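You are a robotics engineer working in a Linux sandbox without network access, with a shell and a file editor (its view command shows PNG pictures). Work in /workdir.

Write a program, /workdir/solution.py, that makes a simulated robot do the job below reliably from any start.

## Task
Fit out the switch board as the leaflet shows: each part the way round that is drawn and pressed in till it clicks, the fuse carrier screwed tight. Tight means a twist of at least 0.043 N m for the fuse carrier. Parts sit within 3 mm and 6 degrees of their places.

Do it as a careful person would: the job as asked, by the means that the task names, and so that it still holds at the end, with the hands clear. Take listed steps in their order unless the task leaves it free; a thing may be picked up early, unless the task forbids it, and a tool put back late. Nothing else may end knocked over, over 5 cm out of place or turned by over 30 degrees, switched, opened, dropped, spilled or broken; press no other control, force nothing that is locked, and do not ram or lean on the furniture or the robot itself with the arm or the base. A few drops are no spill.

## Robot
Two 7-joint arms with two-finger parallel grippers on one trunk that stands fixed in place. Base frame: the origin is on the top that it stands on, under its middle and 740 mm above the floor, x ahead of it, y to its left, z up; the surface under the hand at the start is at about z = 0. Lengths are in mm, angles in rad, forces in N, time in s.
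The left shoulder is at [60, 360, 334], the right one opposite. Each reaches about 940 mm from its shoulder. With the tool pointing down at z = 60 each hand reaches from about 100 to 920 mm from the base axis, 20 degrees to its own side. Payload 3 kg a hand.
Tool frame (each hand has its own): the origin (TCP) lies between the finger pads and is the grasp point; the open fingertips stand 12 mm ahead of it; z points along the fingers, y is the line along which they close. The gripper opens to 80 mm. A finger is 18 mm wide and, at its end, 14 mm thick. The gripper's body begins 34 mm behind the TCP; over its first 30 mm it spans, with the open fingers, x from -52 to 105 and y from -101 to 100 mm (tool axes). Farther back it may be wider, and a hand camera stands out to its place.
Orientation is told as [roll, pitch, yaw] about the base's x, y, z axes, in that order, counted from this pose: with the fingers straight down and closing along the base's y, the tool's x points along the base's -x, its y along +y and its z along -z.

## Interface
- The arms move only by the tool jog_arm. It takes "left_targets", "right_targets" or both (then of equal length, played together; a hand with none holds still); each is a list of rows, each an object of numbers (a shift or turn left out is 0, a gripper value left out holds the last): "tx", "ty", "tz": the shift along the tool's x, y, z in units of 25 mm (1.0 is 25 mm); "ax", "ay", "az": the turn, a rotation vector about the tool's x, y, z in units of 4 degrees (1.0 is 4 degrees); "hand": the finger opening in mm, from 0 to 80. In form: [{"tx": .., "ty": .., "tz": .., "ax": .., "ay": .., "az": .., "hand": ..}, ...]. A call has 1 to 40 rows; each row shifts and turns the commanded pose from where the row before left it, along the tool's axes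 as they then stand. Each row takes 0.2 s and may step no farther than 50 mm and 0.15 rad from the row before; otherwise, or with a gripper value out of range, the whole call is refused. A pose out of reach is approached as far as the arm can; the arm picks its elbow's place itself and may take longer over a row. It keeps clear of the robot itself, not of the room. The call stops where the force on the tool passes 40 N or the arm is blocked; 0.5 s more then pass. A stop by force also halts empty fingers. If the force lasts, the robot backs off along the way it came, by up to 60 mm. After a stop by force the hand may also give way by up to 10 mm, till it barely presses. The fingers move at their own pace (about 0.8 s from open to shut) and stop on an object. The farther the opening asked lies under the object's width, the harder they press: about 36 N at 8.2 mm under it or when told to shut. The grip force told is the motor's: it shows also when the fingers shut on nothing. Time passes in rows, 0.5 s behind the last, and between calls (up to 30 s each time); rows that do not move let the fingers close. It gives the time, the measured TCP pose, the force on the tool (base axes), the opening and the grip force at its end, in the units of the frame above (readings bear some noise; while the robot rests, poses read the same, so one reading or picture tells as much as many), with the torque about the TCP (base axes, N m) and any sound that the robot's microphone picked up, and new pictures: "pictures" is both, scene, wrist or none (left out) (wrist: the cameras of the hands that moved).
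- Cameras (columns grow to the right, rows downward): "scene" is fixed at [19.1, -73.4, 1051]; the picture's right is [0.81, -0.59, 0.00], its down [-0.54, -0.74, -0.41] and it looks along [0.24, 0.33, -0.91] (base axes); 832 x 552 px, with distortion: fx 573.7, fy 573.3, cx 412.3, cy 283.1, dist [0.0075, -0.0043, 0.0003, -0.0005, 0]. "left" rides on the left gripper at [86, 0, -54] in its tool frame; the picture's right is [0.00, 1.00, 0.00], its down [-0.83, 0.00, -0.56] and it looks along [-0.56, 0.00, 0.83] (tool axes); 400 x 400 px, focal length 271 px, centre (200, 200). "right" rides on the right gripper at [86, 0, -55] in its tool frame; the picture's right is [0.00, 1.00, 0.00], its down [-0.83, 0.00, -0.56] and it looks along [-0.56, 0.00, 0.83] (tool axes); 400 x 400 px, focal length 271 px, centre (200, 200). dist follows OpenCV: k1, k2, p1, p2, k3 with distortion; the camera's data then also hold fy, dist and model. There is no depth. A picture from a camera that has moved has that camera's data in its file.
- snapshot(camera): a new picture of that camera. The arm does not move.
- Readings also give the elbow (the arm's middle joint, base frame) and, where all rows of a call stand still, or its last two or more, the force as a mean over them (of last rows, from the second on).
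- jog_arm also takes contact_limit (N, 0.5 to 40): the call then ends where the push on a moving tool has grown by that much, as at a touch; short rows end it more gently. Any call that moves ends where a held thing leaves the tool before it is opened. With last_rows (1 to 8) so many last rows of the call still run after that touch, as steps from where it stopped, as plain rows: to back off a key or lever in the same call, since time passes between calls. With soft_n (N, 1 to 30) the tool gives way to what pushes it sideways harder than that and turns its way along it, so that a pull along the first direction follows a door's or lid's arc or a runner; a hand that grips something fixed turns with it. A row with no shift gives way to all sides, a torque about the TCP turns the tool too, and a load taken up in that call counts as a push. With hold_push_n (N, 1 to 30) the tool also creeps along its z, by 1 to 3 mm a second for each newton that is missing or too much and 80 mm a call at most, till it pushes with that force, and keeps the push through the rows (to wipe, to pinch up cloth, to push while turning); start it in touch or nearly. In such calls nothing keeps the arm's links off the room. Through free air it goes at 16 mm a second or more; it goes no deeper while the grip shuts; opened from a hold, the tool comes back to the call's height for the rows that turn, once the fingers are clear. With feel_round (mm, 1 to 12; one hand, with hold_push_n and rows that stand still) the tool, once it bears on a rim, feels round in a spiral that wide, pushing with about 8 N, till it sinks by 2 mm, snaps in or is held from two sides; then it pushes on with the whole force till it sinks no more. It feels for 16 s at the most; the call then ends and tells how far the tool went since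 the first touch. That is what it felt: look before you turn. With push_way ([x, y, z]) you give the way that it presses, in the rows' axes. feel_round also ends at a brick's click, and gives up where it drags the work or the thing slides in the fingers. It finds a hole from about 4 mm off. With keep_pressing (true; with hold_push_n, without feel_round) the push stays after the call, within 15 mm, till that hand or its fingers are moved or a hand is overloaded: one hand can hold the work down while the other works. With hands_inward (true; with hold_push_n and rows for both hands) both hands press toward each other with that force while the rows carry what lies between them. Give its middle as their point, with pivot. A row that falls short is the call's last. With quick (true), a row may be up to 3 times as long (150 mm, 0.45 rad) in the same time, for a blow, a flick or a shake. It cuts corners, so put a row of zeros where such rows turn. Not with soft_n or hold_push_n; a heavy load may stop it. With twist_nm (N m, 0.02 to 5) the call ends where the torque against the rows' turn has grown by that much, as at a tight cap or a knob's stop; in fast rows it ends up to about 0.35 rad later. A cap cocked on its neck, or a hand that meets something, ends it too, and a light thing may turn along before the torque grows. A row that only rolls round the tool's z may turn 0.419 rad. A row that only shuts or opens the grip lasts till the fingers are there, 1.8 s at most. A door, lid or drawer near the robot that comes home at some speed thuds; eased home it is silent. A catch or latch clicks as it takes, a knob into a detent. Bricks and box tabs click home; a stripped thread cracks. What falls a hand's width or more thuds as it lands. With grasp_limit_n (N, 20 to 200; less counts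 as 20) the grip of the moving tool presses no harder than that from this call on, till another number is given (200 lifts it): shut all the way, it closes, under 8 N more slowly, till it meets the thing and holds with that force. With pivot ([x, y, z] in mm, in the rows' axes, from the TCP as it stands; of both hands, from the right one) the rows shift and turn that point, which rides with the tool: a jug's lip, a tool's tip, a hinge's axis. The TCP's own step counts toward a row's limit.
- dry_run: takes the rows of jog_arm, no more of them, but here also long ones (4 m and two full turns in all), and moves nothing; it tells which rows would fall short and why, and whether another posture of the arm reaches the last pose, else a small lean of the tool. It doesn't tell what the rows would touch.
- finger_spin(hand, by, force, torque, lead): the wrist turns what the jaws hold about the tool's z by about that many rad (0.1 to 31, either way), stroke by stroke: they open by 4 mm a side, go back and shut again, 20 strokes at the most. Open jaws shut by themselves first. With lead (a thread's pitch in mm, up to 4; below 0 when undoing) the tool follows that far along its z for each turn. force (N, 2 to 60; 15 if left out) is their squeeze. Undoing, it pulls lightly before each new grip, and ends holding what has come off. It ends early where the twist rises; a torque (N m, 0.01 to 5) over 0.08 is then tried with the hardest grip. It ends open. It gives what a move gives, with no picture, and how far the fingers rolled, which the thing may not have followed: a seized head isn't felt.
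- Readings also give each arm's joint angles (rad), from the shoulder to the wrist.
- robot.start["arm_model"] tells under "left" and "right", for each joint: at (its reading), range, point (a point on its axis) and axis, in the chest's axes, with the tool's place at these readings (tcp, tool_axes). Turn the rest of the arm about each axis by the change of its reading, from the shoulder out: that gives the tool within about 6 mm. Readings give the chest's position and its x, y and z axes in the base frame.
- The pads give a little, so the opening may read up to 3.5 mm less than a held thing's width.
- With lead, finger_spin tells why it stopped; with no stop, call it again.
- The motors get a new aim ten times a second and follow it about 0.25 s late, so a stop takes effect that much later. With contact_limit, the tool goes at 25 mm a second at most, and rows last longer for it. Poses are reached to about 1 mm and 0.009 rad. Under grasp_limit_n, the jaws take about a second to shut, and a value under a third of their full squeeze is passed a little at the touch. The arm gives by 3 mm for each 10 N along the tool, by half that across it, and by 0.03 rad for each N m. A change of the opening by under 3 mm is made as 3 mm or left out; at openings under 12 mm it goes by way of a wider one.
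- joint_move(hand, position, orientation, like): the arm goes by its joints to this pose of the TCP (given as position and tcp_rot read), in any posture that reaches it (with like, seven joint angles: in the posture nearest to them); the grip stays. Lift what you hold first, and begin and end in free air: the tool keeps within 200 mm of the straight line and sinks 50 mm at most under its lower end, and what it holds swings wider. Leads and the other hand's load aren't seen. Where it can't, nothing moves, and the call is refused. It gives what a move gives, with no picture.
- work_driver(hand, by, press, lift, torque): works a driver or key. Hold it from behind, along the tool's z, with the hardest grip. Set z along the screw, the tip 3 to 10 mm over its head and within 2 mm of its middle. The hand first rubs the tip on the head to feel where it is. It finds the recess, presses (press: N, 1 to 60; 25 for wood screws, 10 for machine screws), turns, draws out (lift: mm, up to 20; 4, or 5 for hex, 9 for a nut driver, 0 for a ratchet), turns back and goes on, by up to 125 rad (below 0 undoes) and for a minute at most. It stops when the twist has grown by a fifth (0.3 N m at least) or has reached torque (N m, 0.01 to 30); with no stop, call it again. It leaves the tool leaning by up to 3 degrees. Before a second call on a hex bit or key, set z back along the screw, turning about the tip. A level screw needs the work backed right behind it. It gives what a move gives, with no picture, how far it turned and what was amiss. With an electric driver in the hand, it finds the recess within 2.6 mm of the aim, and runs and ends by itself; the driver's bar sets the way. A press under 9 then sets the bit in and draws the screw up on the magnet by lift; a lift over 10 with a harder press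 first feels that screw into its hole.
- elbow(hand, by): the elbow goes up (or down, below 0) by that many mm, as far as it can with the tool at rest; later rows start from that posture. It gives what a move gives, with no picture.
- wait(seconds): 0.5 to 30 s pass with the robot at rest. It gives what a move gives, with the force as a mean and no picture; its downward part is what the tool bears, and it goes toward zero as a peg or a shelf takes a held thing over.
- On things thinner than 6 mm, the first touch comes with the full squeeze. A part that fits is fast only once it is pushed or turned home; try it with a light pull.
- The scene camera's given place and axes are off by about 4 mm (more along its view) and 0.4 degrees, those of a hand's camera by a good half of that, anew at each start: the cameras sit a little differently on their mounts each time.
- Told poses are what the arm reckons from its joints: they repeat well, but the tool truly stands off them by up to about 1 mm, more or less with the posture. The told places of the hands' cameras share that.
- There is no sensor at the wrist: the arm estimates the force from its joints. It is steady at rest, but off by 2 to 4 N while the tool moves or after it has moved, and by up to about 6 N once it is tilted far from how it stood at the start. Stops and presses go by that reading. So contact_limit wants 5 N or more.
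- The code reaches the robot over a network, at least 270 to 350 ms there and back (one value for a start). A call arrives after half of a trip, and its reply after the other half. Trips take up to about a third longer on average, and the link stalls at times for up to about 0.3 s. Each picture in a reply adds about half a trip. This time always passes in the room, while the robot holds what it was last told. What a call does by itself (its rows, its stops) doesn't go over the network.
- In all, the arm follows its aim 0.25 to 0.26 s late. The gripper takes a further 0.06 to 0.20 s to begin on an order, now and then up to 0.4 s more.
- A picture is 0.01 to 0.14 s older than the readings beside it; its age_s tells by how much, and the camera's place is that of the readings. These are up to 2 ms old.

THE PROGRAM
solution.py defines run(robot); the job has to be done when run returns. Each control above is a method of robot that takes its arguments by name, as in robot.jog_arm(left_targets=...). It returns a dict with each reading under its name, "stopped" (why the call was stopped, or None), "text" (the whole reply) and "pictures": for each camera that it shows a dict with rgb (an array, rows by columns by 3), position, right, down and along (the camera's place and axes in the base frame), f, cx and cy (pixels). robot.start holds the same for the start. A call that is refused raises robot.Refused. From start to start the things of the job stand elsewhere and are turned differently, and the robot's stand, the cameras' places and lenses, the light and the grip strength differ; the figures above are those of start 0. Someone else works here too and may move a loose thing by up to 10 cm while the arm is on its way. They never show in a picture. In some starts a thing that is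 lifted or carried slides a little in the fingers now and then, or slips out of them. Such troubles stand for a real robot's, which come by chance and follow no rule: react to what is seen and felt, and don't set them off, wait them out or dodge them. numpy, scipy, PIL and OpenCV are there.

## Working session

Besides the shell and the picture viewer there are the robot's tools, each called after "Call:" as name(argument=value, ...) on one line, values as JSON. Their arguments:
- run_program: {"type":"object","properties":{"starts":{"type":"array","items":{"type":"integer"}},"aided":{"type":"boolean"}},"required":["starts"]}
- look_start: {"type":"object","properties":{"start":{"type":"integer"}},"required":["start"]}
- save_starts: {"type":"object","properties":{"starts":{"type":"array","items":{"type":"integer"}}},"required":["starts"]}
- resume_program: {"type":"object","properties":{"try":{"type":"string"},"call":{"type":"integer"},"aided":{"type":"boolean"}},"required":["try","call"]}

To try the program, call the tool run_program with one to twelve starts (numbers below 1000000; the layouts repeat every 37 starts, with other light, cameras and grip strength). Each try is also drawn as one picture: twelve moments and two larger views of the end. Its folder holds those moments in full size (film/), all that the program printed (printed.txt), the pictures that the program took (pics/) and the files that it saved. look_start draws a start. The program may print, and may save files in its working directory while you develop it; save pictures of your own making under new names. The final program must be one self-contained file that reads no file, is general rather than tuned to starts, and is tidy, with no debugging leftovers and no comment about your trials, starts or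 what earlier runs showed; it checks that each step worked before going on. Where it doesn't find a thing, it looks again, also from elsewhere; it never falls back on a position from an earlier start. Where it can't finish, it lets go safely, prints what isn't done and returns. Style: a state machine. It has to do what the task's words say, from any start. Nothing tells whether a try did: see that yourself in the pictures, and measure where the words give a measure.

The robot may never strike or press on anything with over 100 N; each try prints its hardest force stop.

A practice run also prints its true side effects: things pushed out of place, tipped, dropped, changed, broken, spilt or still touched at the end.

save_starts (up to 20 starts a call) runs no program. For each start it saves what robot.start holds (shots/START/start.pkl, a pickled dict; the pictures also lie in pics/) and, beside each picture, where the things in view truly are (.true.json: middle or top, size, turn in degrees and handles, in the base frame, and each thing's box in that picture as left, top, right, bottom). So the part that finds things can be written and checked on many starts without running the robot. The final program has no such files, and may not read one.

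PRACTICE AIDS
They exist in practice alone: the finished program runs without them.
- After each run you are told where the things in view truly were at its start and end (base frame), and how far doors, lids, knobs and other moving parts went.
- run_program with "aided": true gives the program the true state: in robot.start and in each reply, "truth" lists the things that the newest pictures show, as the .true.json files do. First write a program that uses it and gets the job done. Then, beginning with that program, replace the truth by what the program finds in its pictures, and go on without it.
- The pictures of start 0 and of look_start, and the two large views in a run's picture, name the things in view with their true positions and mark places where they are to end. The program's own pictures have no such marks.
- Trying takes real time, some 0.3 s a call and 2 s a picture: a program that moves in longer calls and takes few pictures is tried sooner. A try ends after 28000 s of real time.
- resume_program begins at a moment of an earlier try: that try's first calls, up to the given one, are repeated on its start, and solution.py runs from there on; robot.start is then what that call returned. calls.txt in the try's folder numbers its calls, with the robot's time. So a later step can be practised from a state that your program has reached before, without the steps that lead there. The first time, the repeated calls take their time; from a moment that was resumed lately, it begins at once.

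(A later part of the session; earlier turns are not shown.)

```bash
cd /workdir; cat src/30_arm.py src/35_motion.py
```

```text
# ----------------------------------------------------------------------------
# Kinematics and clearances
# ----------------------------------------------------------------------------

DOWN = frame(-X, Y, -Z)
CAMERA = frame(Y, (-0.8274, 0, -0.5616), (-0.5616, 0, 0.8274), (86, 0, -54.5))


def spun(axis, angles):
    """Rotation matrices about one axis, for an array of angles."""
    cross = np.cross(np.eye(3), axis)
    angles = np.asarray(angles)[..., None, None]
    return np.eye(3) + np.sin(angles) * cross + (1 - np.cos(angles)) * (cross @ cross)


def times(matrices, vectors):
    return (matrices @ np.asarray(vectors)[..., None])[..., 0]


def angle_about(axis, start, end):
    return np.arctan2(np.cross(start, end) @ axis, (start * end).sum(-1) - (start @ axis) * (end @ axis))


def two_turns(outer, inner, start, end):
    """Both pairs of angles about two square axes that take start to end (nan if none)."""
    start, end = np.broadcast_arrays(unit(start), unit(end))
    a, b = (end @ outer)[..., None], (start @ inner)[..., None]
    rest = 1 - a ** 2 - b ** 2
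    side = np.sqrt(np.where(rest > -1e-3, np.maximum(rest, 0), np.nan)) * np.cross(outer, inner)
    between = np.stack([a * outer + b * inner + side, a * outer + b * inner - side])
    return angle_about(outer, between, end), angle_about(inner, start, between)


def hand_balls(opening):
    """Balls (x, y, z, radius) that fill the hand, in its tool frame."""
    balls = [(x, y, -43, 9) for x in (-9, 9) for y in np.linspace(-92, 92, 15)]
    balls += [(0, y, -75, 24 if abs(y) > 50 else 32) for y in np.linspace(-80, 80, 7)]
    balls += [(-39, y, z, 15) for y in (-7, 7) for z in (-53, -68)]
    balls += [(88, 0, -62, 23), (52, 0, -82, 12), (0, 0, -130, 58), (0, 0, -190, 55)]
    for s in (-1, 1):
        balls += [(x, s * (opening / 2 + y), z, 5) for x in (-4.5, 4.5) for y in (5, 9.5) for z in (7, -2)]
        balls += [(0, s * (opening / 2 + 13), -14, 10), (0, s * (opening / 2 + 16), -27, 11)]
    return np.array(balls, float)


def load_balls(shape, pose):
    """Balls that roughly fill a held thing."""
    radius = min((shape.high - shape.low).min() / 2, 10.0)
    spans = [np.linspace(a + radius, b - radius, int((b - a) / 24) + 2) for a, b in zip(shape.low, shape.high)]
    centres = apply(pose, np.unique(list(itertools.product(*spans)), axis=0))
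    return np.c_[centres, np.full(len(centres), radius)]


class Kinematics:
    """One seven-joint arm, built from the model that the robot tells."""

    SWINGS = np.r_[0, np.outer([0.04, 0.1, *np.arange(0.2, 3.1, 0.13)], [1, -1]).ravel()]

    def __init__(self, model, chest):
        self.at = np.array(model["at"])
        self.low, self.high = np.array(model["range"]).T
        self.axes = unit(np.array(model["axis"]) @ chest[:3, :3].T)
        self.points = apply(chest, model["point"])
        self.tool = chest @ frame(*model["tool_axes"], model["tcp"])
        self.shoulder = self.points[0]
        shoulder, _, upper, elbow, wrist = self.points[:5]
        forearm = self.axes[4] * np.sign(self.axes[4] @ (elbow - wrist))
        balls = [(0, shoulder + s * 65 * self.axes[1], 66) for s in (-1, 1)]
        balls += [(1, shoulder + k * (upper - shoulder), 62) for k in (0.3, 0.55, 0.8)]
        balls += [(2, elbow + s * 50 * self.axes[3], 62) for s in (-1, 1)]
        balls += [(4, wrist + k * forearm, 58) for k in (360, 290, 220, 0)]
        balls += [(4, wrist + k * forearm + 70 * self.axes[5], 52) for k in (160, 80, 0)]
        self.ball_link, self.ball_centre, self.ball_radius = (np.array(column) for column in zip(*balls))

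    def links(self, joints):
        """How each link has moved from the model's posture, for rows of joint angles."""
        moves = np.tile(np.eye(4), (len(joints), 7, 1, 1))
        for j in range(7):
            moves[:, j, :3, :3] = spun(self.axes[j], joints[:, j] - self.at[j])
            moves[:, j, :3, 3] = self.points[j] - moves[:, j, :3, :3] @ self.points[j]
            if j:
                moves[:, j] = moves[:, j - 1] @ moves[:, j]
        return moves

    def tool_poses(self, joints):
        return self.links(joints)[:, 6] @ self.tool

    def balls(self, joints):
        moves = self.links(joints)[:, self.ball_link]
        return times(moves[..., :3, :3], self.ball_centre) + moves[..., :3, 3]

    def postures(self, poses):
        """Postures that reach each pose, sampled along the last joint; nan where there is none."""
        axes, shoulder, elbow, wrist = self.axes, self.shoulder, self.points[3], self.points[4]
        whole = poses @ inv(self.tool)
        outward = poses[:, :3, 3] - shoulder
        level = whole[:, :3, :3].transpose(0, 2, 1) @ np.cross(Z, outward)[..., None]
        d7 = self.SWINGS - angle_about(axes[6], axes[5], level[..., 0])[:, None]
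        back = spun(axes[6], -d7)
        rotation = whole[:, None, :3, :3] @ back
        carried = times(back, wrist - self.points[6]) + self.points[6]
        stretch = times(whole[:, None, :3, :3], carried) + whole[:, None, :3, 3] - shoulder
        a, b = wrist - elbow, shoulder - elbow
        cosine = (a @ a + b @ b - (stretch ** 2).sum(-1)) / (2 * norm(a) * norm(b))
        folded = angle_about(axes[3], a, b)
        d4 = folded - np.arccos(np.where(abs(cosine) <= 1, cosine, np.nan))
        bend = spun(axes[3], d4)
        seen = times(bend.swapaxes(-1, -2), b) - a
        d5, d6 = two_turns(axes[4], axes[5], times(rotation.swapaxes(-1, -2), -stretch), seen)
        upper = rotation @ (bend @ spun(axes[4], d5) @ spun(axes[5], d6)).swapaxes(-1, -2)
        d1, d2 = two_turns(axes[0], axes[1], axes[2], upper @ axes[2])
        left = (spun(axes[0], d1) @ spun(axes[1], d2)).swapaxes(-1, -2) @ upper
        across = unit(np.cross(axes[2], axes[3]))
        d3 = angle_about(axes[2], across, left @ across)
        joints = np.stack(np.broadcast_arrays(d1, d2, d3, d4, d5, d6, d7), -1) + self.at
        middle = (self.low + self.high) / 2
        joints = (joints - middle + np.pi) % (2 * np.pi) - np.pi + middle
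        return np.moveaxis(joints, 2, 0).reshape(len(poses), -1, 7)

    def strain(self, joints):
        """How awkward postures are; inf at a joint's end."""
        spare = np.minimum(joints - self.low, self.high - joints)
        cost = 0.35 * abs(joints[..., 2]) + 0.25 * abs(joints[..., 4]) + 1.0 * (joints[..., 5] < 0.1)
        cost += 4 * np.maximum(0.22 - spare, 0).sum(-1) + 2 * np.maximum(0.8 - joints[..., 3], 0)
        cost += 0.5 * np.maximum(abs(joints[..., [0, 2]]) - 1.3, 0).sum(-1)
        return np.where(spare.min(-1) > 0.03, cost, np.inf)

    def follow(self, joints, poses):
        """Where short straight moves to the poses leave the joints; nan if they fall short."""
        for _ in range(7):
            moves = self.links(joints)
            tool = moves[:, 6] @ self.tool
            error = np.c_[(poses - tool)[:, :3, 3] / 300,
                          Rotation.from_matrix(poses[:, :3, :3] @ tool[:, :3, :3].swapaxes(1, 2)).as_rotvec()]
            axes = times(moves[..., :3, :3], self.axes)
            points = times(moves[..., :3, :3], self.points) + moves[..., :3, 3]
            jacobian = np.concatenate([np.cross(axes, tool[:, None, :3, 3] - points) / 300, axes], 2)
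            step = times(jacobian, np.linalg.solve(jacobian.swapaxes(1, 2) @ jacobian + 1e-4 * np.eye(6),
                                                   error[..., None])[..., 0])
            joints = joints + step / np.maximum(1, abs(step).max(1, keepdims=True) / 0.25)
        return np.where(norm(error)[:, None] < 0.004, joints, np.nan)


def clearance(centres, radii, obstacles, floor=0.0):
    """The least free space round each set of balls."""
    free = centres[..., 2] - radii - floor
    low, high = centres.reshape(-1, 3).min(0), centres.reshape(-1, 3).max(0)
    for obstacle in obstacles:
        if obstacle.distance((low + high) / 2) < norm(high - low) / 2 + radii.max() + 40:
            free = np.minimum(free, obstacle.distance(centres) - radii)
    return free.min(-1)


def ball_clearance(centres, radii, others, other_radii):
    squares = ((centres ** 2).sum(-1)[..., None] + (others ** 2).sum(-1)[..., None, :]
               - 2 * centres @ others.swapaxes(-1, -2))
    return (np.sqrt(np.maximum(squares, 0)) - radii[:, None] - other_radii).min((-1, -2))


def placed(poses, balls):
    return balls[:, :3] @ poses[..., :3, :3].swapaxes(-1, -2) + poses[..., None, :3, 3]


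# ----------------------------------------------------------------------------
# Moving a hand
# ----------------------------------------------------------------------------

class Setback(Exception):
    """A step did not work; the state machine looks again, round a place if one is given, and plans anew."""

    def __init__(self, message, place=None):
        super().__init__(message)
        self.place = place


class Missing(Setback):
    """A part is nowhere to be seen; the whole bench is searched again."""


TOUCH = 7.0
IN_FINGERS = (3, 0.4, 3, 0.01, 0.12, 0.01)


def rows_for(step, stride):
    """The rows of jog_arm that make a straight shift and an even turn."""
    count = min(int(max(norm(step[:3]) / stride, norm(step[3:]) / 0.1)) + 1, 40)
    shifts = Rotation.from_rotvec(-np.outer(np.arange(count), step[3:]) / count).apply(step[:3] / count)
    return [dict(zip(("tx", "ty", "tz", "ax", "ay", "az"), np.r_[s / 25, step[3:] / count / (4 * DEG)].tolist()))
            for s in shifts]


class Hand:
    """One arm with its gripper and camera."""

    OWN_BALLS = 5

    def __init__(self, name, arm, robot, readings, room):
        self.name, self.arm, self.robot, self.readings, self.room = name, arm, robot, readings, room
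        self.side = np.sign(arm.shoulder[1])
        self.partner = None
        self.mount, self.bench = np.eye(4), None
        self.load, self.grip, self.width = None, None, 0.0
        self.sounds, self.snags, self.chance = "", [], np.random.default_rng(0)
        self.parked = self.home(55 * DEG, 330, 450, 0.4) if self.side > 0 else self.home(-12 * DEG, 310, 450)

    def home(self, bearing, radius, height, shoulder=None):
        """An easy posture with the fingers down, if asked with the first joint near a given angle."""
        pose = shift(*self.arm.shoulder[:2], height) @ turn(Z, bearing) @ shift(radius) @ DOWN
        postures = self.arm.postures(pose[None])[0]
        costs = self.arm.strain(postures)
        return postures[np.nanargmin(costs if shoulder is None else costs + 2 * abs(postures[:, 0] - shoulder))]

    def reading(self, key):
        return np.array(self.readings[f"{self.name}_{key}"], float)

    @property
    def pose(self):
        pose = shift(*self.reading("position"))
        pose[:3, :3] = Rotation.from_euler("xyz", self.reading("tcp_rot")).as_matrix()
        return pose @ DOWN

    @property
    def joints(self):
        return self.reading("joint angles")

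    @property
    def opening(self):
        return float(self.reading("gripper_width"))

    def balls(self):
        balls = hand_balls(self.opening)
        return balls if self.load is None else np.vstack([balls, load_balls(self.load.shape, self.grip)])

    def call(self, control, **arguments):
        reply = getattr(self.robot, control)(**arguments)
        self.readings.update(reply)
        self.sounds += str(reply.get("heard", ""))
        return reply

    # Planning

    def body_clearance(self, joints, balls, obstacles, partner_joints):
        """Free space round the arm's links, and between this arm, its own shoulder and the other arm."""
        arm, other, own = self.arm, self.partner.arm, self.OWN_BALLS
        links = arm.balls(joints)
        hand = placed(arm.tool_poses(joints), balls)
        other_hand = np.array([(0, y, -60, 50) for y in (-65, 0, 65)] + [(75, 0, -62, 38), (0, 0, -150, 65), (0, 0, 0, 35)])
        others = np.vstack([other.balls(partner_joints[None])[0],
                            placed(other.tool_poses(partner_joints[None])[0], other_hand)])
        other_radii = np.r_[other.ball_radius, other_hand[:, 3]]
        return np.min([clearance(links[:, own:], arm.ball_radius[own:], obstacles),
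                       ball_clearance(hand, balls[:, 3], links[:, :own], arm.ball_radius[:own]) - 8,
                       ball_clearance(np.hstack([links, hand]), np.r_[arm.ball_radius, balls[:, 3]],
                                      others, other_radii) - 18], 0)

    def reach(self, paths, balls, ignore=(), wanted=8.0):
        """Cost and first posture for each short path of tool poses; inf where it can't be done."""
        paths = np.asarray(paths)
        obstacles = self.room.obstacles(ignore)
        costs, postures = np.full(len(paths), np.inf), np.zeros((len(paths), 7))
        free = clearance(placed(paths, balls), balls[:, 3], obstacles, floor=-wanted).min(1)
        free[(placed(paths, balls)[..., 2] - balls[:, 3]).min((1, 2)) < 0] = -1
        chosen = np.flatnonzero(free > 0)
        if not len(chosen):
            return costs, postures
        every = self.arm.postures(paths[chosen, 0])
        strain = self.arm.strain(every) + sum(3.0 * (abs(every - snag).max(-1) < 0.35) for snag in self.snags)
        family = (3 * np.arange(4)[:, None] + np.sign(np.round(self.arm.SWINGS / 0.7))).ravel()
        best = np.array([np.where(family == f, strain, np.inf).argmin(1) for f in np.unique(family)]).T
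        row, column = np.nonzero(np.isfinite(np.take_along_axis(strain, best, 1)))
        path, first, cost = chosen[row], every[row, best[row, column]], strain[row, best[row, column]]
        joints = first
        for k in range(paths.shape[1]):
            if k and len(path):
                joints = self.arm.follow(joints, paths[path, k])
                cost = np.maximum(cost, self.arm.strain(joints))
            path, first, joints, cost = (a[np.isfinite(cost)] for a in (path, first, joints, cost))
            if len(path) and k in (0, paths.shape[1] - 1):
                spare = self.body_clearance(joints, balls, obstacles, self.partner.parked)
                cost = cost + np.where(spare > 0, np.maximum(0, 1 - spare / 25) / 2, np.inf)
        cost = cost + 2 * np.maximum(0, 1 - free[path] / wanted) + 0.08 * abs(first - self.joints).max(1)
        for i in np.argsort(-cost):
            costs[path[i]], postures[path[i]] = cost[i], first[i]
        return costs, postures

    def headroom(self, joints):
        """For rows of joint angles: the tool's places, the free space round the arm and the hand's height."""
        poses, balls, obstacles = self.arm.tool_poses(joints), self.balls(), self.room.obstacles()
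        centres = placed(poses, balls)
        free = np.minimum(clearance(centres, balls[:, 3], obstacles),
                          self.body_clearance(joints, balls, obstacles, self.partner.joints))
        return poses[:, :3, 3], free, (centres[..., 2] - balls[:, 3]).min(1)

    def leg_is_free(self, start, end):
        """Whether a straight move in joint space keeps clear, high and near the straight line."""
        share = np.linspace(0, 1, int(abs(end - start).max() / 0.06) + 3)[:, None]
        places, free, lowest = self.headroom(start + (end - start) * share)
        covered = share[:, 0] * abs(end - start).max()
        needed = np.minimum(min(free[0], 4.0) - 3 + 40 * covered, min(free[-1], 4.0) - 3 + 40 * covered[::-1])
        line = places[0] + (places[-1] - places[0]) * share
        return ((free >= np.minimum(needed, 16)).all() and lowest.min() > min(lowest[0], lowest[-1], 75) - 8
                and norm(places - line).max() < 150 and places[:, 2].min() > min(places[0, 2], places[-1, 2]) - 35)

    def waypoints(self, joints):
        """Postures above and outside this one, by which a way may lead."""
        pose = self.arm.tool_poses(joints[None])[0]
        outward = pose[:3, 3] - self.arm.shoulder
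        bearing = np.arctan2(outward[1], outward[0])
        level = shift(*(np.clip(norm(outward[:2]), 380, 520) * unit(outward[:2]) - outward[:2]))
        poses = np.array([raised(pose, 70), raised(pose, 160), raised(level @ pose, 40), raised(level @ pose, 180)])
        every = self.arm.postures(poses)
        cost = self.arm.strain(every) + np.nan_to_num(norm(every - joints))
        points = [q[c.argmin()] for q, c in zip(every, cost) if np.isfinite(c.min())]
        wrist = np.clip(joints[6], self.arm.low[6] + 0.2, self.arm.high[6] - 0.2)
        for height in (190, 320):
            points.append(np.r_[self.home(bearing, 420, height)[:6], wrist])
        return points

    def scattered(self, postures, count):
        """Postures drawn round and between the given ones."""
        pairs = self.chance.choice(postures, (count, 2))
        joints = pairs[:, 0] + (pairs[:, 1] - pairs[:, 0]) * self.chance.random((count, 1)) ** 2
        return np.clip(joints + self.chance.normal(0, 0.25, joints.shape), self.arm.low + 0.15, self.arm.high - 0.15)

    def shortest_way(self, nodes):
        """The postures that lead from the first node to the second, or None."""
        trails, done = [(0.0, [0])], set()
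        while trails:
            trails.sort(key=lambda trail: -trail[0] - abs(nodes[trail[1][-1]] - nodes[1]).max())
            length, trail = trails.pop()
            last = trail[-1]
            if last in done or (last and not self.leg_is_free(nodes[trail[-2]], nodes[last])):
                continue
            if last == 1:
                return [nodes[i] for i in trail[1:]]
            done.add(last)
            trails += [(length + 0.4 + abs(node - nodes[last]).max(), trail + [i])
                       for i, node in enumerate(nodes) if i not in done]
        return None

    def route(self, goal):
        start = self.joints
        if self.leg_is_free(start, goal):
            return [goal]
        stops = np.array([self.parked, (start + goal) / 2, self.home(0, 400, 380), *self.waypoints(start),
                          *self.waypoints(goal), *self.scattered([start, goal, self.parked], 400)])
        _, free, lowest = self.headroom(stops)
        stops = stops[(free > 20) & (lowest > 85) & (self.arm.tool_poses(stops)[:, 2, 2] < -0.4)]
        way = self.shortest_way([start, goal, *stops[:12]]) or self.shortest_way([start, goal, *stops[:45]])
        if way is None:
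            raise Setback(f"the {self.name} arm has no free way")
        return way

    # Moving

    def travel(self, goal, pose=None):
        """Goes through free air to a posture, whose tool pose may be given exactly."""
        if abs(goal - self.joints).max() < 0.05 and pose is None:
            return
        self.snags.append(goal)
        for joints in self.route(goal):
            aim = pose if joints is goal and pose is not None else self.arm.tool_poses(joints[None])[0]
            angles = Rotation.from_matrix((aim @ DOWN)[:3, :3]).as_euler("xyz")
            try:
                reply = self.call("joint_move", hand=self.name, position=aim[:3, 3].tolist(),
                                  orientation=angles.tolist(), like=joints.tolist())
            except self.robot.Refused as refusal:
                raise Setback(f"the {self.name} arm refused a move: {refusal}")
            self.check_load()
            if reply["stopped"]:
                raise Setback(f"the {self.name} arm was stopped: {reply['stopped']}", self.pose[:3, 3])
        self.snags.pop()

    def park(self):
        self.travel(self.parked)

    def jog(self, rows, **options):
        return self.call("jog_arm", **{f"{self.name}_targets": rows}, **options)

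    def slide(self, goal, stride=15.0, **options):
        """A short straight move; tells whether it ran to its end."""
        reply = self.jog(rows_for(twist(self.pose, goal), stride), **options)
        return not reply["stopped"] and gap(self.pose, goal) < 4

    def ease(self, goal, toward):
        """A short straight move that must touch nothing."""
        arrived = self.slide(goal, 5.0, contact_limit=TOUCH)
        self.check_load()
        if not arrived:
            raise Setback(f"the {self.name} hand touched something on its way to {toward}", goal[:3, 3])

    def settle(self, goal):
        """Takes up what a move has left over."""
        for _ in range(2):
            if gap(self.pose, goal) > 0.7:
                self.slide(goal)

    def withdraw(self, distance):
        self.slide(self.pose @ shift(z=-distance))

    def press(self, limit, steps=16):
        """Pushes along the fingers, step by step, till something snaps in or the limit is reached, and eases off."""
        aim, force = self.pose, np.zeros(3)
        for _ in range(steps):
            if self.snapped or -force[2] > limit or norm(force) > 34:
                break
            step = np.r_[np.clip(0.1 * force[:2], -0.6, 0.6), 3.0 if -force[2] < 15 else 1.5, 0, 0, 0]
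            stopped = self.jog(rows_for(step, 5.0))["stopped"]
            aim, force = self.pose if stopped else moved(aim, step), self.reading("force") @ self.pose[:3, :3]
        self.jog(rows_for(twist(aim, self.pose), 5.0))

    @property
    def snapped(self):
        return "snap" in self.sounds or "click" in self.sounds

    def set_fingers(self, opening, **options):
        if abs(opening - self.opening) > 1:
            self.jog([{"hand": float(opening)}], **options)

    # Holding

    def close_on(self, thing, width):
        """Shuts the fingers and takes the thing as the load if they stop at its width."""
        self.set_fingers(0)
        if not -4.0 < self.opening - width < 2.5:
            found = self.opening
            self.set_fingers(min(max(found, width) + 10, OPEN))
            raise Setback(f"the fingers met {found:.0f} mm where the {thing.kind} has {width:.0f}")
        self.load, self.grip, self.width = thing, inv(self.pose) @ thing.pose, self.opening
        self.grip[1, 3] -= apply(self.grip, thing.shape.middle)[1] * (abs(self.grip[1, 2]) < 0.5)

    def check_load(self):
        if self.load is not None and self.opening < self.width - 8:
            thing, self.load = self.load, None
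            raise Setback(f"the {thing.kind} slipped out of the fingers", self.pose[:3, 3])

    def let_go(self, spare=10.0):
        self.set_fingers(min(self.opening + spare, OPEN))
        thing, self.load = self.load, None
        thing.pose = self.pose @ self.grip
        return thing

    # Looking

    def look(self):
        return View(self, self.robot.snapshot(camera=self.name)["pictures"][self.name]).behind_fingers()

    def measure_grip(self, view):
        """Finds how the load has shifted in the fingers and, if its face is in sight, which way round it is."""
        load = self.load

        def fitted(x, z, tilt):
            guess = view.tool @ shift(x, 0, z) @ turn(Y, tilt * DEG) @ self.grip
            return fit(load.shape, guess, [view], IN_FINGERS, view.tool, backdrop=None)

        pose, support = fitted(0, 0, 0)
        if support < 0.55:
            slips = itertools.product((0, -4, 4), (0, -5, 5, 10), (0, -8, 8, -17, 17))
            pose, support = max((fitted(*slip) for slip in slips), key=lambda result: result[1])
        if support < 0.35:
            return False
        load.pose = pose
        if self.grip[2, 2] < -0.7:
            self.room.read_face(load, view)
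        self.grip = inv(view.tool) @ load.pose
        return True

    def behind_load(self, view):
        if self.load is None:
            return view
        return view.behind(*[apply(view.tool @ self.grip, points) for points, _ in self.load.shape.solids])
```

```bash
cd /workdir; cat src/40_plan.py
```

```text
# ----------------------------------------------------------------------------
# The leaflet's steps, and the grips that serve them
# ----------------------------------------------------------------------------

class Step:
    """One part and its seat: on the box for the plate, else on the plate."""

    def __init__(self, kind, column=0.0, row=0.0, height=0.0, depth=BODY, turns=1):
        self.kind, self.depth = kind, depth
        self.seats = [shift(column * PITCH, row * ROW, height) @ turn(Z, 2 * np.pi * k / turns) for k in range(turns)]


def leaflet_steps():
    return [Step("grid plate", height=BOX_HEIGHT + PLATE_THICK, depth=RIM, turns=2),
            *[Step("white switch", column, 1) for column in (-2.5, -1.5, -0.5, 0.5)],
            Step("fan regulator", 2, 1),
            Step("socket", -2, -1),
            Step("red switch", -0.5, -1),
            Step("pilot lamp", 0.5, -1, turns=2),
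            Step("fuse holder", 1.5, -1),
            Step("charging port", 2.5, -1, turns=2),
            Step("fuse carrier", 1.5, -1, height=FLANGE, depth=20.0, turns=12),
            Step("knob", 2, 1, height=FLANGE, depth=11.0, turns=12)]


def board(fitted):
    """The shape of the box with all that is fitted, in the plate's frame."""
    solids = [(points - (0, 0, BOX_HEIGHT + PLATE_THICK), paint) for points, paint in SHAPES["back box"].solids]
    solids += SHAPES["grid plate"].solids[4:]
    for step, seat in fitted[1:]:
        solids += [(apply(seat, points), paint) for points, paint in SHAPES[step.kind].solids if points[:, 2].max() > 0]
    return Shape(solids, spacing=3.0)


class Way(collections.namedtuple("Way", "cost thing hand grip width posture purpose", defaults=[None] * 6)):
    """How a part is to be taken, and what is to be done with it next."""

    def __lt__(self, other):
        return self.cost < other.cost


HOVER = 70.0
SPARE = 14.0
CAP, KNOB = 16.0, 27.0
BAR = 2 * ROW - SLOT
MEETINGS = [shift(x, y, z) for z in (130, 180) for x in (420, 380, 340) for y in (0, -70, 90)]


def front_grips(kind):
    """The part's poses in the tool frame with which it can be fitted, and its width there."""
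    if kind == "grid plate":
        return [inv(shift(s * PITCH / 2, 0, 1) @ turn(Z, yaw) @ DOWN) for s in (-1, 1) for yaw in (0, np.pi)], BAR
    if kind == "knob":
        return [inv(shift(z=13) @ turn(Z, yaw * DEG) @ DOWN) for yaw in range(0, 360, 30)], KNOB
    if kind == "fuse carrier":
        return [inv(shift(z=18) @ turn(Z, yaw * DEG) @ DOWN) for yaw in range(0, 360, 30)], CAP
    return [inv(shift(z=12.5) @ turn(Z, yaw) @ DOWN) for yaw in (0, np.pi)], FLANGE_LENGTH


def extent(shape, axis):
    return abs(axis) @ (shape.high - shape.low)


def from_above(point, closing, tilt=0.0):
    """The tool's pose that closes along a level line through a point, its fingertips clear of the bench."""
    closing = unit(closing * (1, 1, 0))
    lowest = 2.0 + FINGERTIP * np.cos(tilt) + 9 * abs(np.sin(tilt))
    return frame(np.cross(closing, -Z), closing, -Z, (*point[:2], max(point[2], lowest))) @ turn(Y, tilt)


def side_grip(kind, pose):
    """For a part that lies on its side: the grip that leaves its face to the other hand, and its width there."""
    closing = np.cross(Z, pose[:3, 2])
    if kind == "fuse carrier":
        return inv(from_above(apply(pose, (0, 0, -3)), closing)) @ pose, CAP
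    across = abs(closing @ pose[:3, 0]) > 0.7
    width = extent(SHAPES[kind], X) - 3 if across else BODY_LENGTH
    return inv(from_above(apply(pose, (0, 0, -12.5)) + 3 * Z, closing)) @ pose, width


def taking_grip(kind, side):
    """The front grip with which the other hand takes a part out of a side grip, and its width there."""
    toward = unit(inv(side)[:3, 2] * (1, 1, 0))
    if kind != "fuse carrier":
        toward = np.round(toward)
    grips, width = front_grips(kind)
    grip = inv(frame(toward, np.cross(-Z, toward), -Z, inv(grips[0])[:3, 3]))
    return grip, width if kind == "fuse carrier" else extent(SHAPES[kind], grip[1, :3])


def any_grips(kind, pose):
    """All grips, with widths, by which a part can be carried to another place on the bench."""
    shape, upright = SHAPES[kind], pose[2, 2] > 0.9
    if kind == "grid plate":
        return [(grip, BAR) for grip in front_grips(kind)[0]]
    if kind == "fuse carrier" and abs(pose[2, 2]) < 0.5:
        holds = [((0, 0, 7.5), np.cross(Z, pose[:3, 2]), CAP)]
    elif kind in ("knob", "fuse carrier"):
        holds = [((0, 0, 8), turn(Z, yaw * DEG)[:3, 0], extent(shape, X)) for yaw in range(0, 180, 30)]
    else:
        holds = [((0, 0, 9 if upright else 3), pose[:3, i], extent(shape, axis)) for i, axis in enumerate((X, Y))]
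        holds.append((shape.middle, pose[:3, 2], extent(shape, Z) - 1))
    return [(inv(from_above(apply(pose, point), sign * closing, tilt * DEG)) @ pose, width)
            for point, closing, width in holds if abs(closing[2]) < 0.3
            for sign in (1, -1) for tilt in (0, -15, 15, -28, 28, -40)]


def approach(tool):
    """The short path to a grasp or a seat."""
    return [tool @ shift(z=-HOVER), tool @ shift(z=-HOVER / 3), tool]


class Planner:
    """Weighs which hand takes a part, how, and where it goes."""

    def __init__(self, room, hands):
        self.room, self.hands = room, hands

    def grasp_costs(self, hand, thing, poses, grips, width):
        """Costs and postures for taking a thing from poses, or leaving it there, with these grips."""
        paths = [approach(pose @ inv(grip)) for pose, grip in zip(poses, grips)]
        return hand.reach(paths, hand_balls(min(width + SPARE, OPEN)), ignore=[thing])

    def seating(self, hand, step, base, grip):
        """Cost, posture and seat for fitting a part, held so, on a base."""
        ignore = [thing for thing in self.room.things if thing.kind in BIG_PARTS]
        balls = np.vstack([hand_balls(54), load_balls(SHAPES[step.kind], grip)])
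        costs, postures = hand.reach([approach(base @ seat @ inv(grip)) for seat in step.seats], balls, ignore)
        costs[1:] += 0.5 * (len(step.seats) == 2 and step.kind != "grid plate")
        return costs.min(), postures[costs.argmin()], step.seats[costs.argmin()]

    def meeting(self, giver, kind, side, taking):
        """Cost, postures and the part's pose for a handover, both hands leaning to their own sides."""
        lean = turn(Z, -giver.side * np.pi / 2) @ DOWN @ turn(Y, -45 * DEG) @ side
        poses = [place @ lean for place in MEETINGS]
        given, giving = giver.reach([[pose @ inv(side), pose @ inv(side) @ shift(z=-HOVER)] for pose in poses],
                                    hand_balls(OPEN), wanted=25)
        taken, taking = giver.partner.reach([approach(pose @ inv(taking)) for pose in poses], hand_balls(OPEN), wanted=25)
        costs = given + taken + [pose[2, 3] / 200 + sum(
            thing.obstacle().distance(pose[:3, 3] * (1, 1, 0) + 30 * Z) < 50
            for thing in self.room.things if thing.kind in BIG_PARTS) for pose in poses]
        best = costs.argmin()
        return costs[best], giving[best], taking[best], poses[best]

    def direct(self, step, base, thing, poses):
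        """For each pose of a part, the best way to its seat."""
        best = [Way(np.inf)] * len(poses)
        for hand in self.hands:
            if poses[0][2, 2] > 0.9:
                (grips, width), purpose = front_grips(thing.kind), State.INSERT
                ways = [(grip, self.seating(hand, step, base, grip)[0]) for grip in grips]
            elif poses[0][2, 2] > -0.5:
                (grip, width), purpose = side_grip(thing.kind, poses[0]), State.HAND_OVER
                taking, _ = taking_grip(thing.kind, grip)
                ways = [(grip, min(self.seating(hand.partner, step, base, taking)[0], 8.0)
                         + (8 if abs(taking[1, 1]) < 0.9 and thing.kind != "fuse carrier" else 0))]
            else:
                continue
            for grip, later in ways:
                if np.isfinite(later):
                    costs, postures = self.grasp_costs(hand, thing, poses, [grip] * len(poses), width)
                    best = [min(old, Way(cost + later, thing, hand, grip, width, posture, purpose))
                            for old, cost, posture in zip(best, costs, postures)]
        return best

    def free_places(self, thing, count):
        """Places on the bench with the most room round them, those between the arms first."""
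        points = np.array([(x, y, 10.0) for x in range(200, 520, 20) for y in range(-240, int(self.room.edge) - 60, 20)])
        room = np.min([obstacle.distance(points) for obstacle in self.room.obstacles([thing])], 0)
        needed = norm(thing.shape.high - thing.shape.low) / 2 + 4
        merit = np.where(room > needed, np.minimum(room, needed + 60) - 0.08 * norm(points - (370, 40, 10)), -np.inf)
        places = []
        while len(places) < count and np.isfinite(merit.max()):
            places.append(points[merit.argmax()])
            merit[norm(points - places[-1]) < 70] = -np.inf
        return places

    def resting_poses(self, step, base, thing, rest):
        """Poses at which a part may be left, and what each costs from there on."""
        poses = [rested(thing.shape, turn(Z, yaw * DEG) @ rest, place)
                 for place in self.free_places(thing, 6) for yaw in range(0, 360, 30)]
        return poses, np.array([way.cost for way in self.direct(step, base, thing, poses)] if poses else [])

    def detour(self, step, base, thing):
        """The best way to carry a part to where it is better to take."""
        starts = []
        for hand in self.hands:
            for width, group in itertools.groupby(any_grips(thing.kind, thing.pose), key=lambda pair: pair[1]):
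                grips = [grip for grip, _ in group]
                costs, postures = self.grasp_costs(hand, thing, [thing.pose] * len(grips), grips, width)
                leans = [1 + (thing.pose @ inv(grip))[2, 2] for grip in grips]
                starts += [Way(cost + 4 * lean, thing, hand, grip, width, posture, State.SET_DOWN)
                           for cost, lean, grip, posture in zip(costs, leans, grips, postures) if np.isfinite(cost)]
        poses, later = self.resting_poses(step, base, thing, thing.pose)
        ways = [Way(np.inf)]
        for way in sorted(starts)[:6 * bool(poses)]:
            costs, _ = self.grasp_costs(way.hand, thing, poses, [way.grip] * len(poses), way.width)
            ways.append(way._replace(cost=way.cost + 1 + (costs + np.minimum(later, 30)).min()))
        return min(ways)

    def viewpoint(self, hands, place, distances, side):
        """Cost, hand, posture and pose for a free look at a place, if possible from a given side."""
        poses = np.array([shift(*place) @ turn(Z, yaw * DEG) @ DOWN @ turn(Y, tilt * DEG) @ shift(z=-distance)
                          for distance in distances for tilt in (0, -20) for yaw in range(0, 360, 30)])
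        eyes = (poses @ CAMERA)[:, :3, 3]
        extra = 2.0 * norm(eyes - place) / min(distances)
        extra += [5 * any(screen.hides(place[None], eye)[0] for screen in self.room.screens()
                          if screen.distance(place) > 0) for eye in eyes]
        extra -= 3 * unit(eyes - place) @ side
        options = []
        for hand in hands:
            costs, postures = hand.reach(poses[:, None], hand.balls(), wanted=25)
            costs += extra + 0.3 * abs(postures - hand.joints).max(1)
            options.append((costs.min(), hand, postures[costs.argmin()], poses[costs.argmin()]))
        return min(options, key=lambda option: option[0])
```

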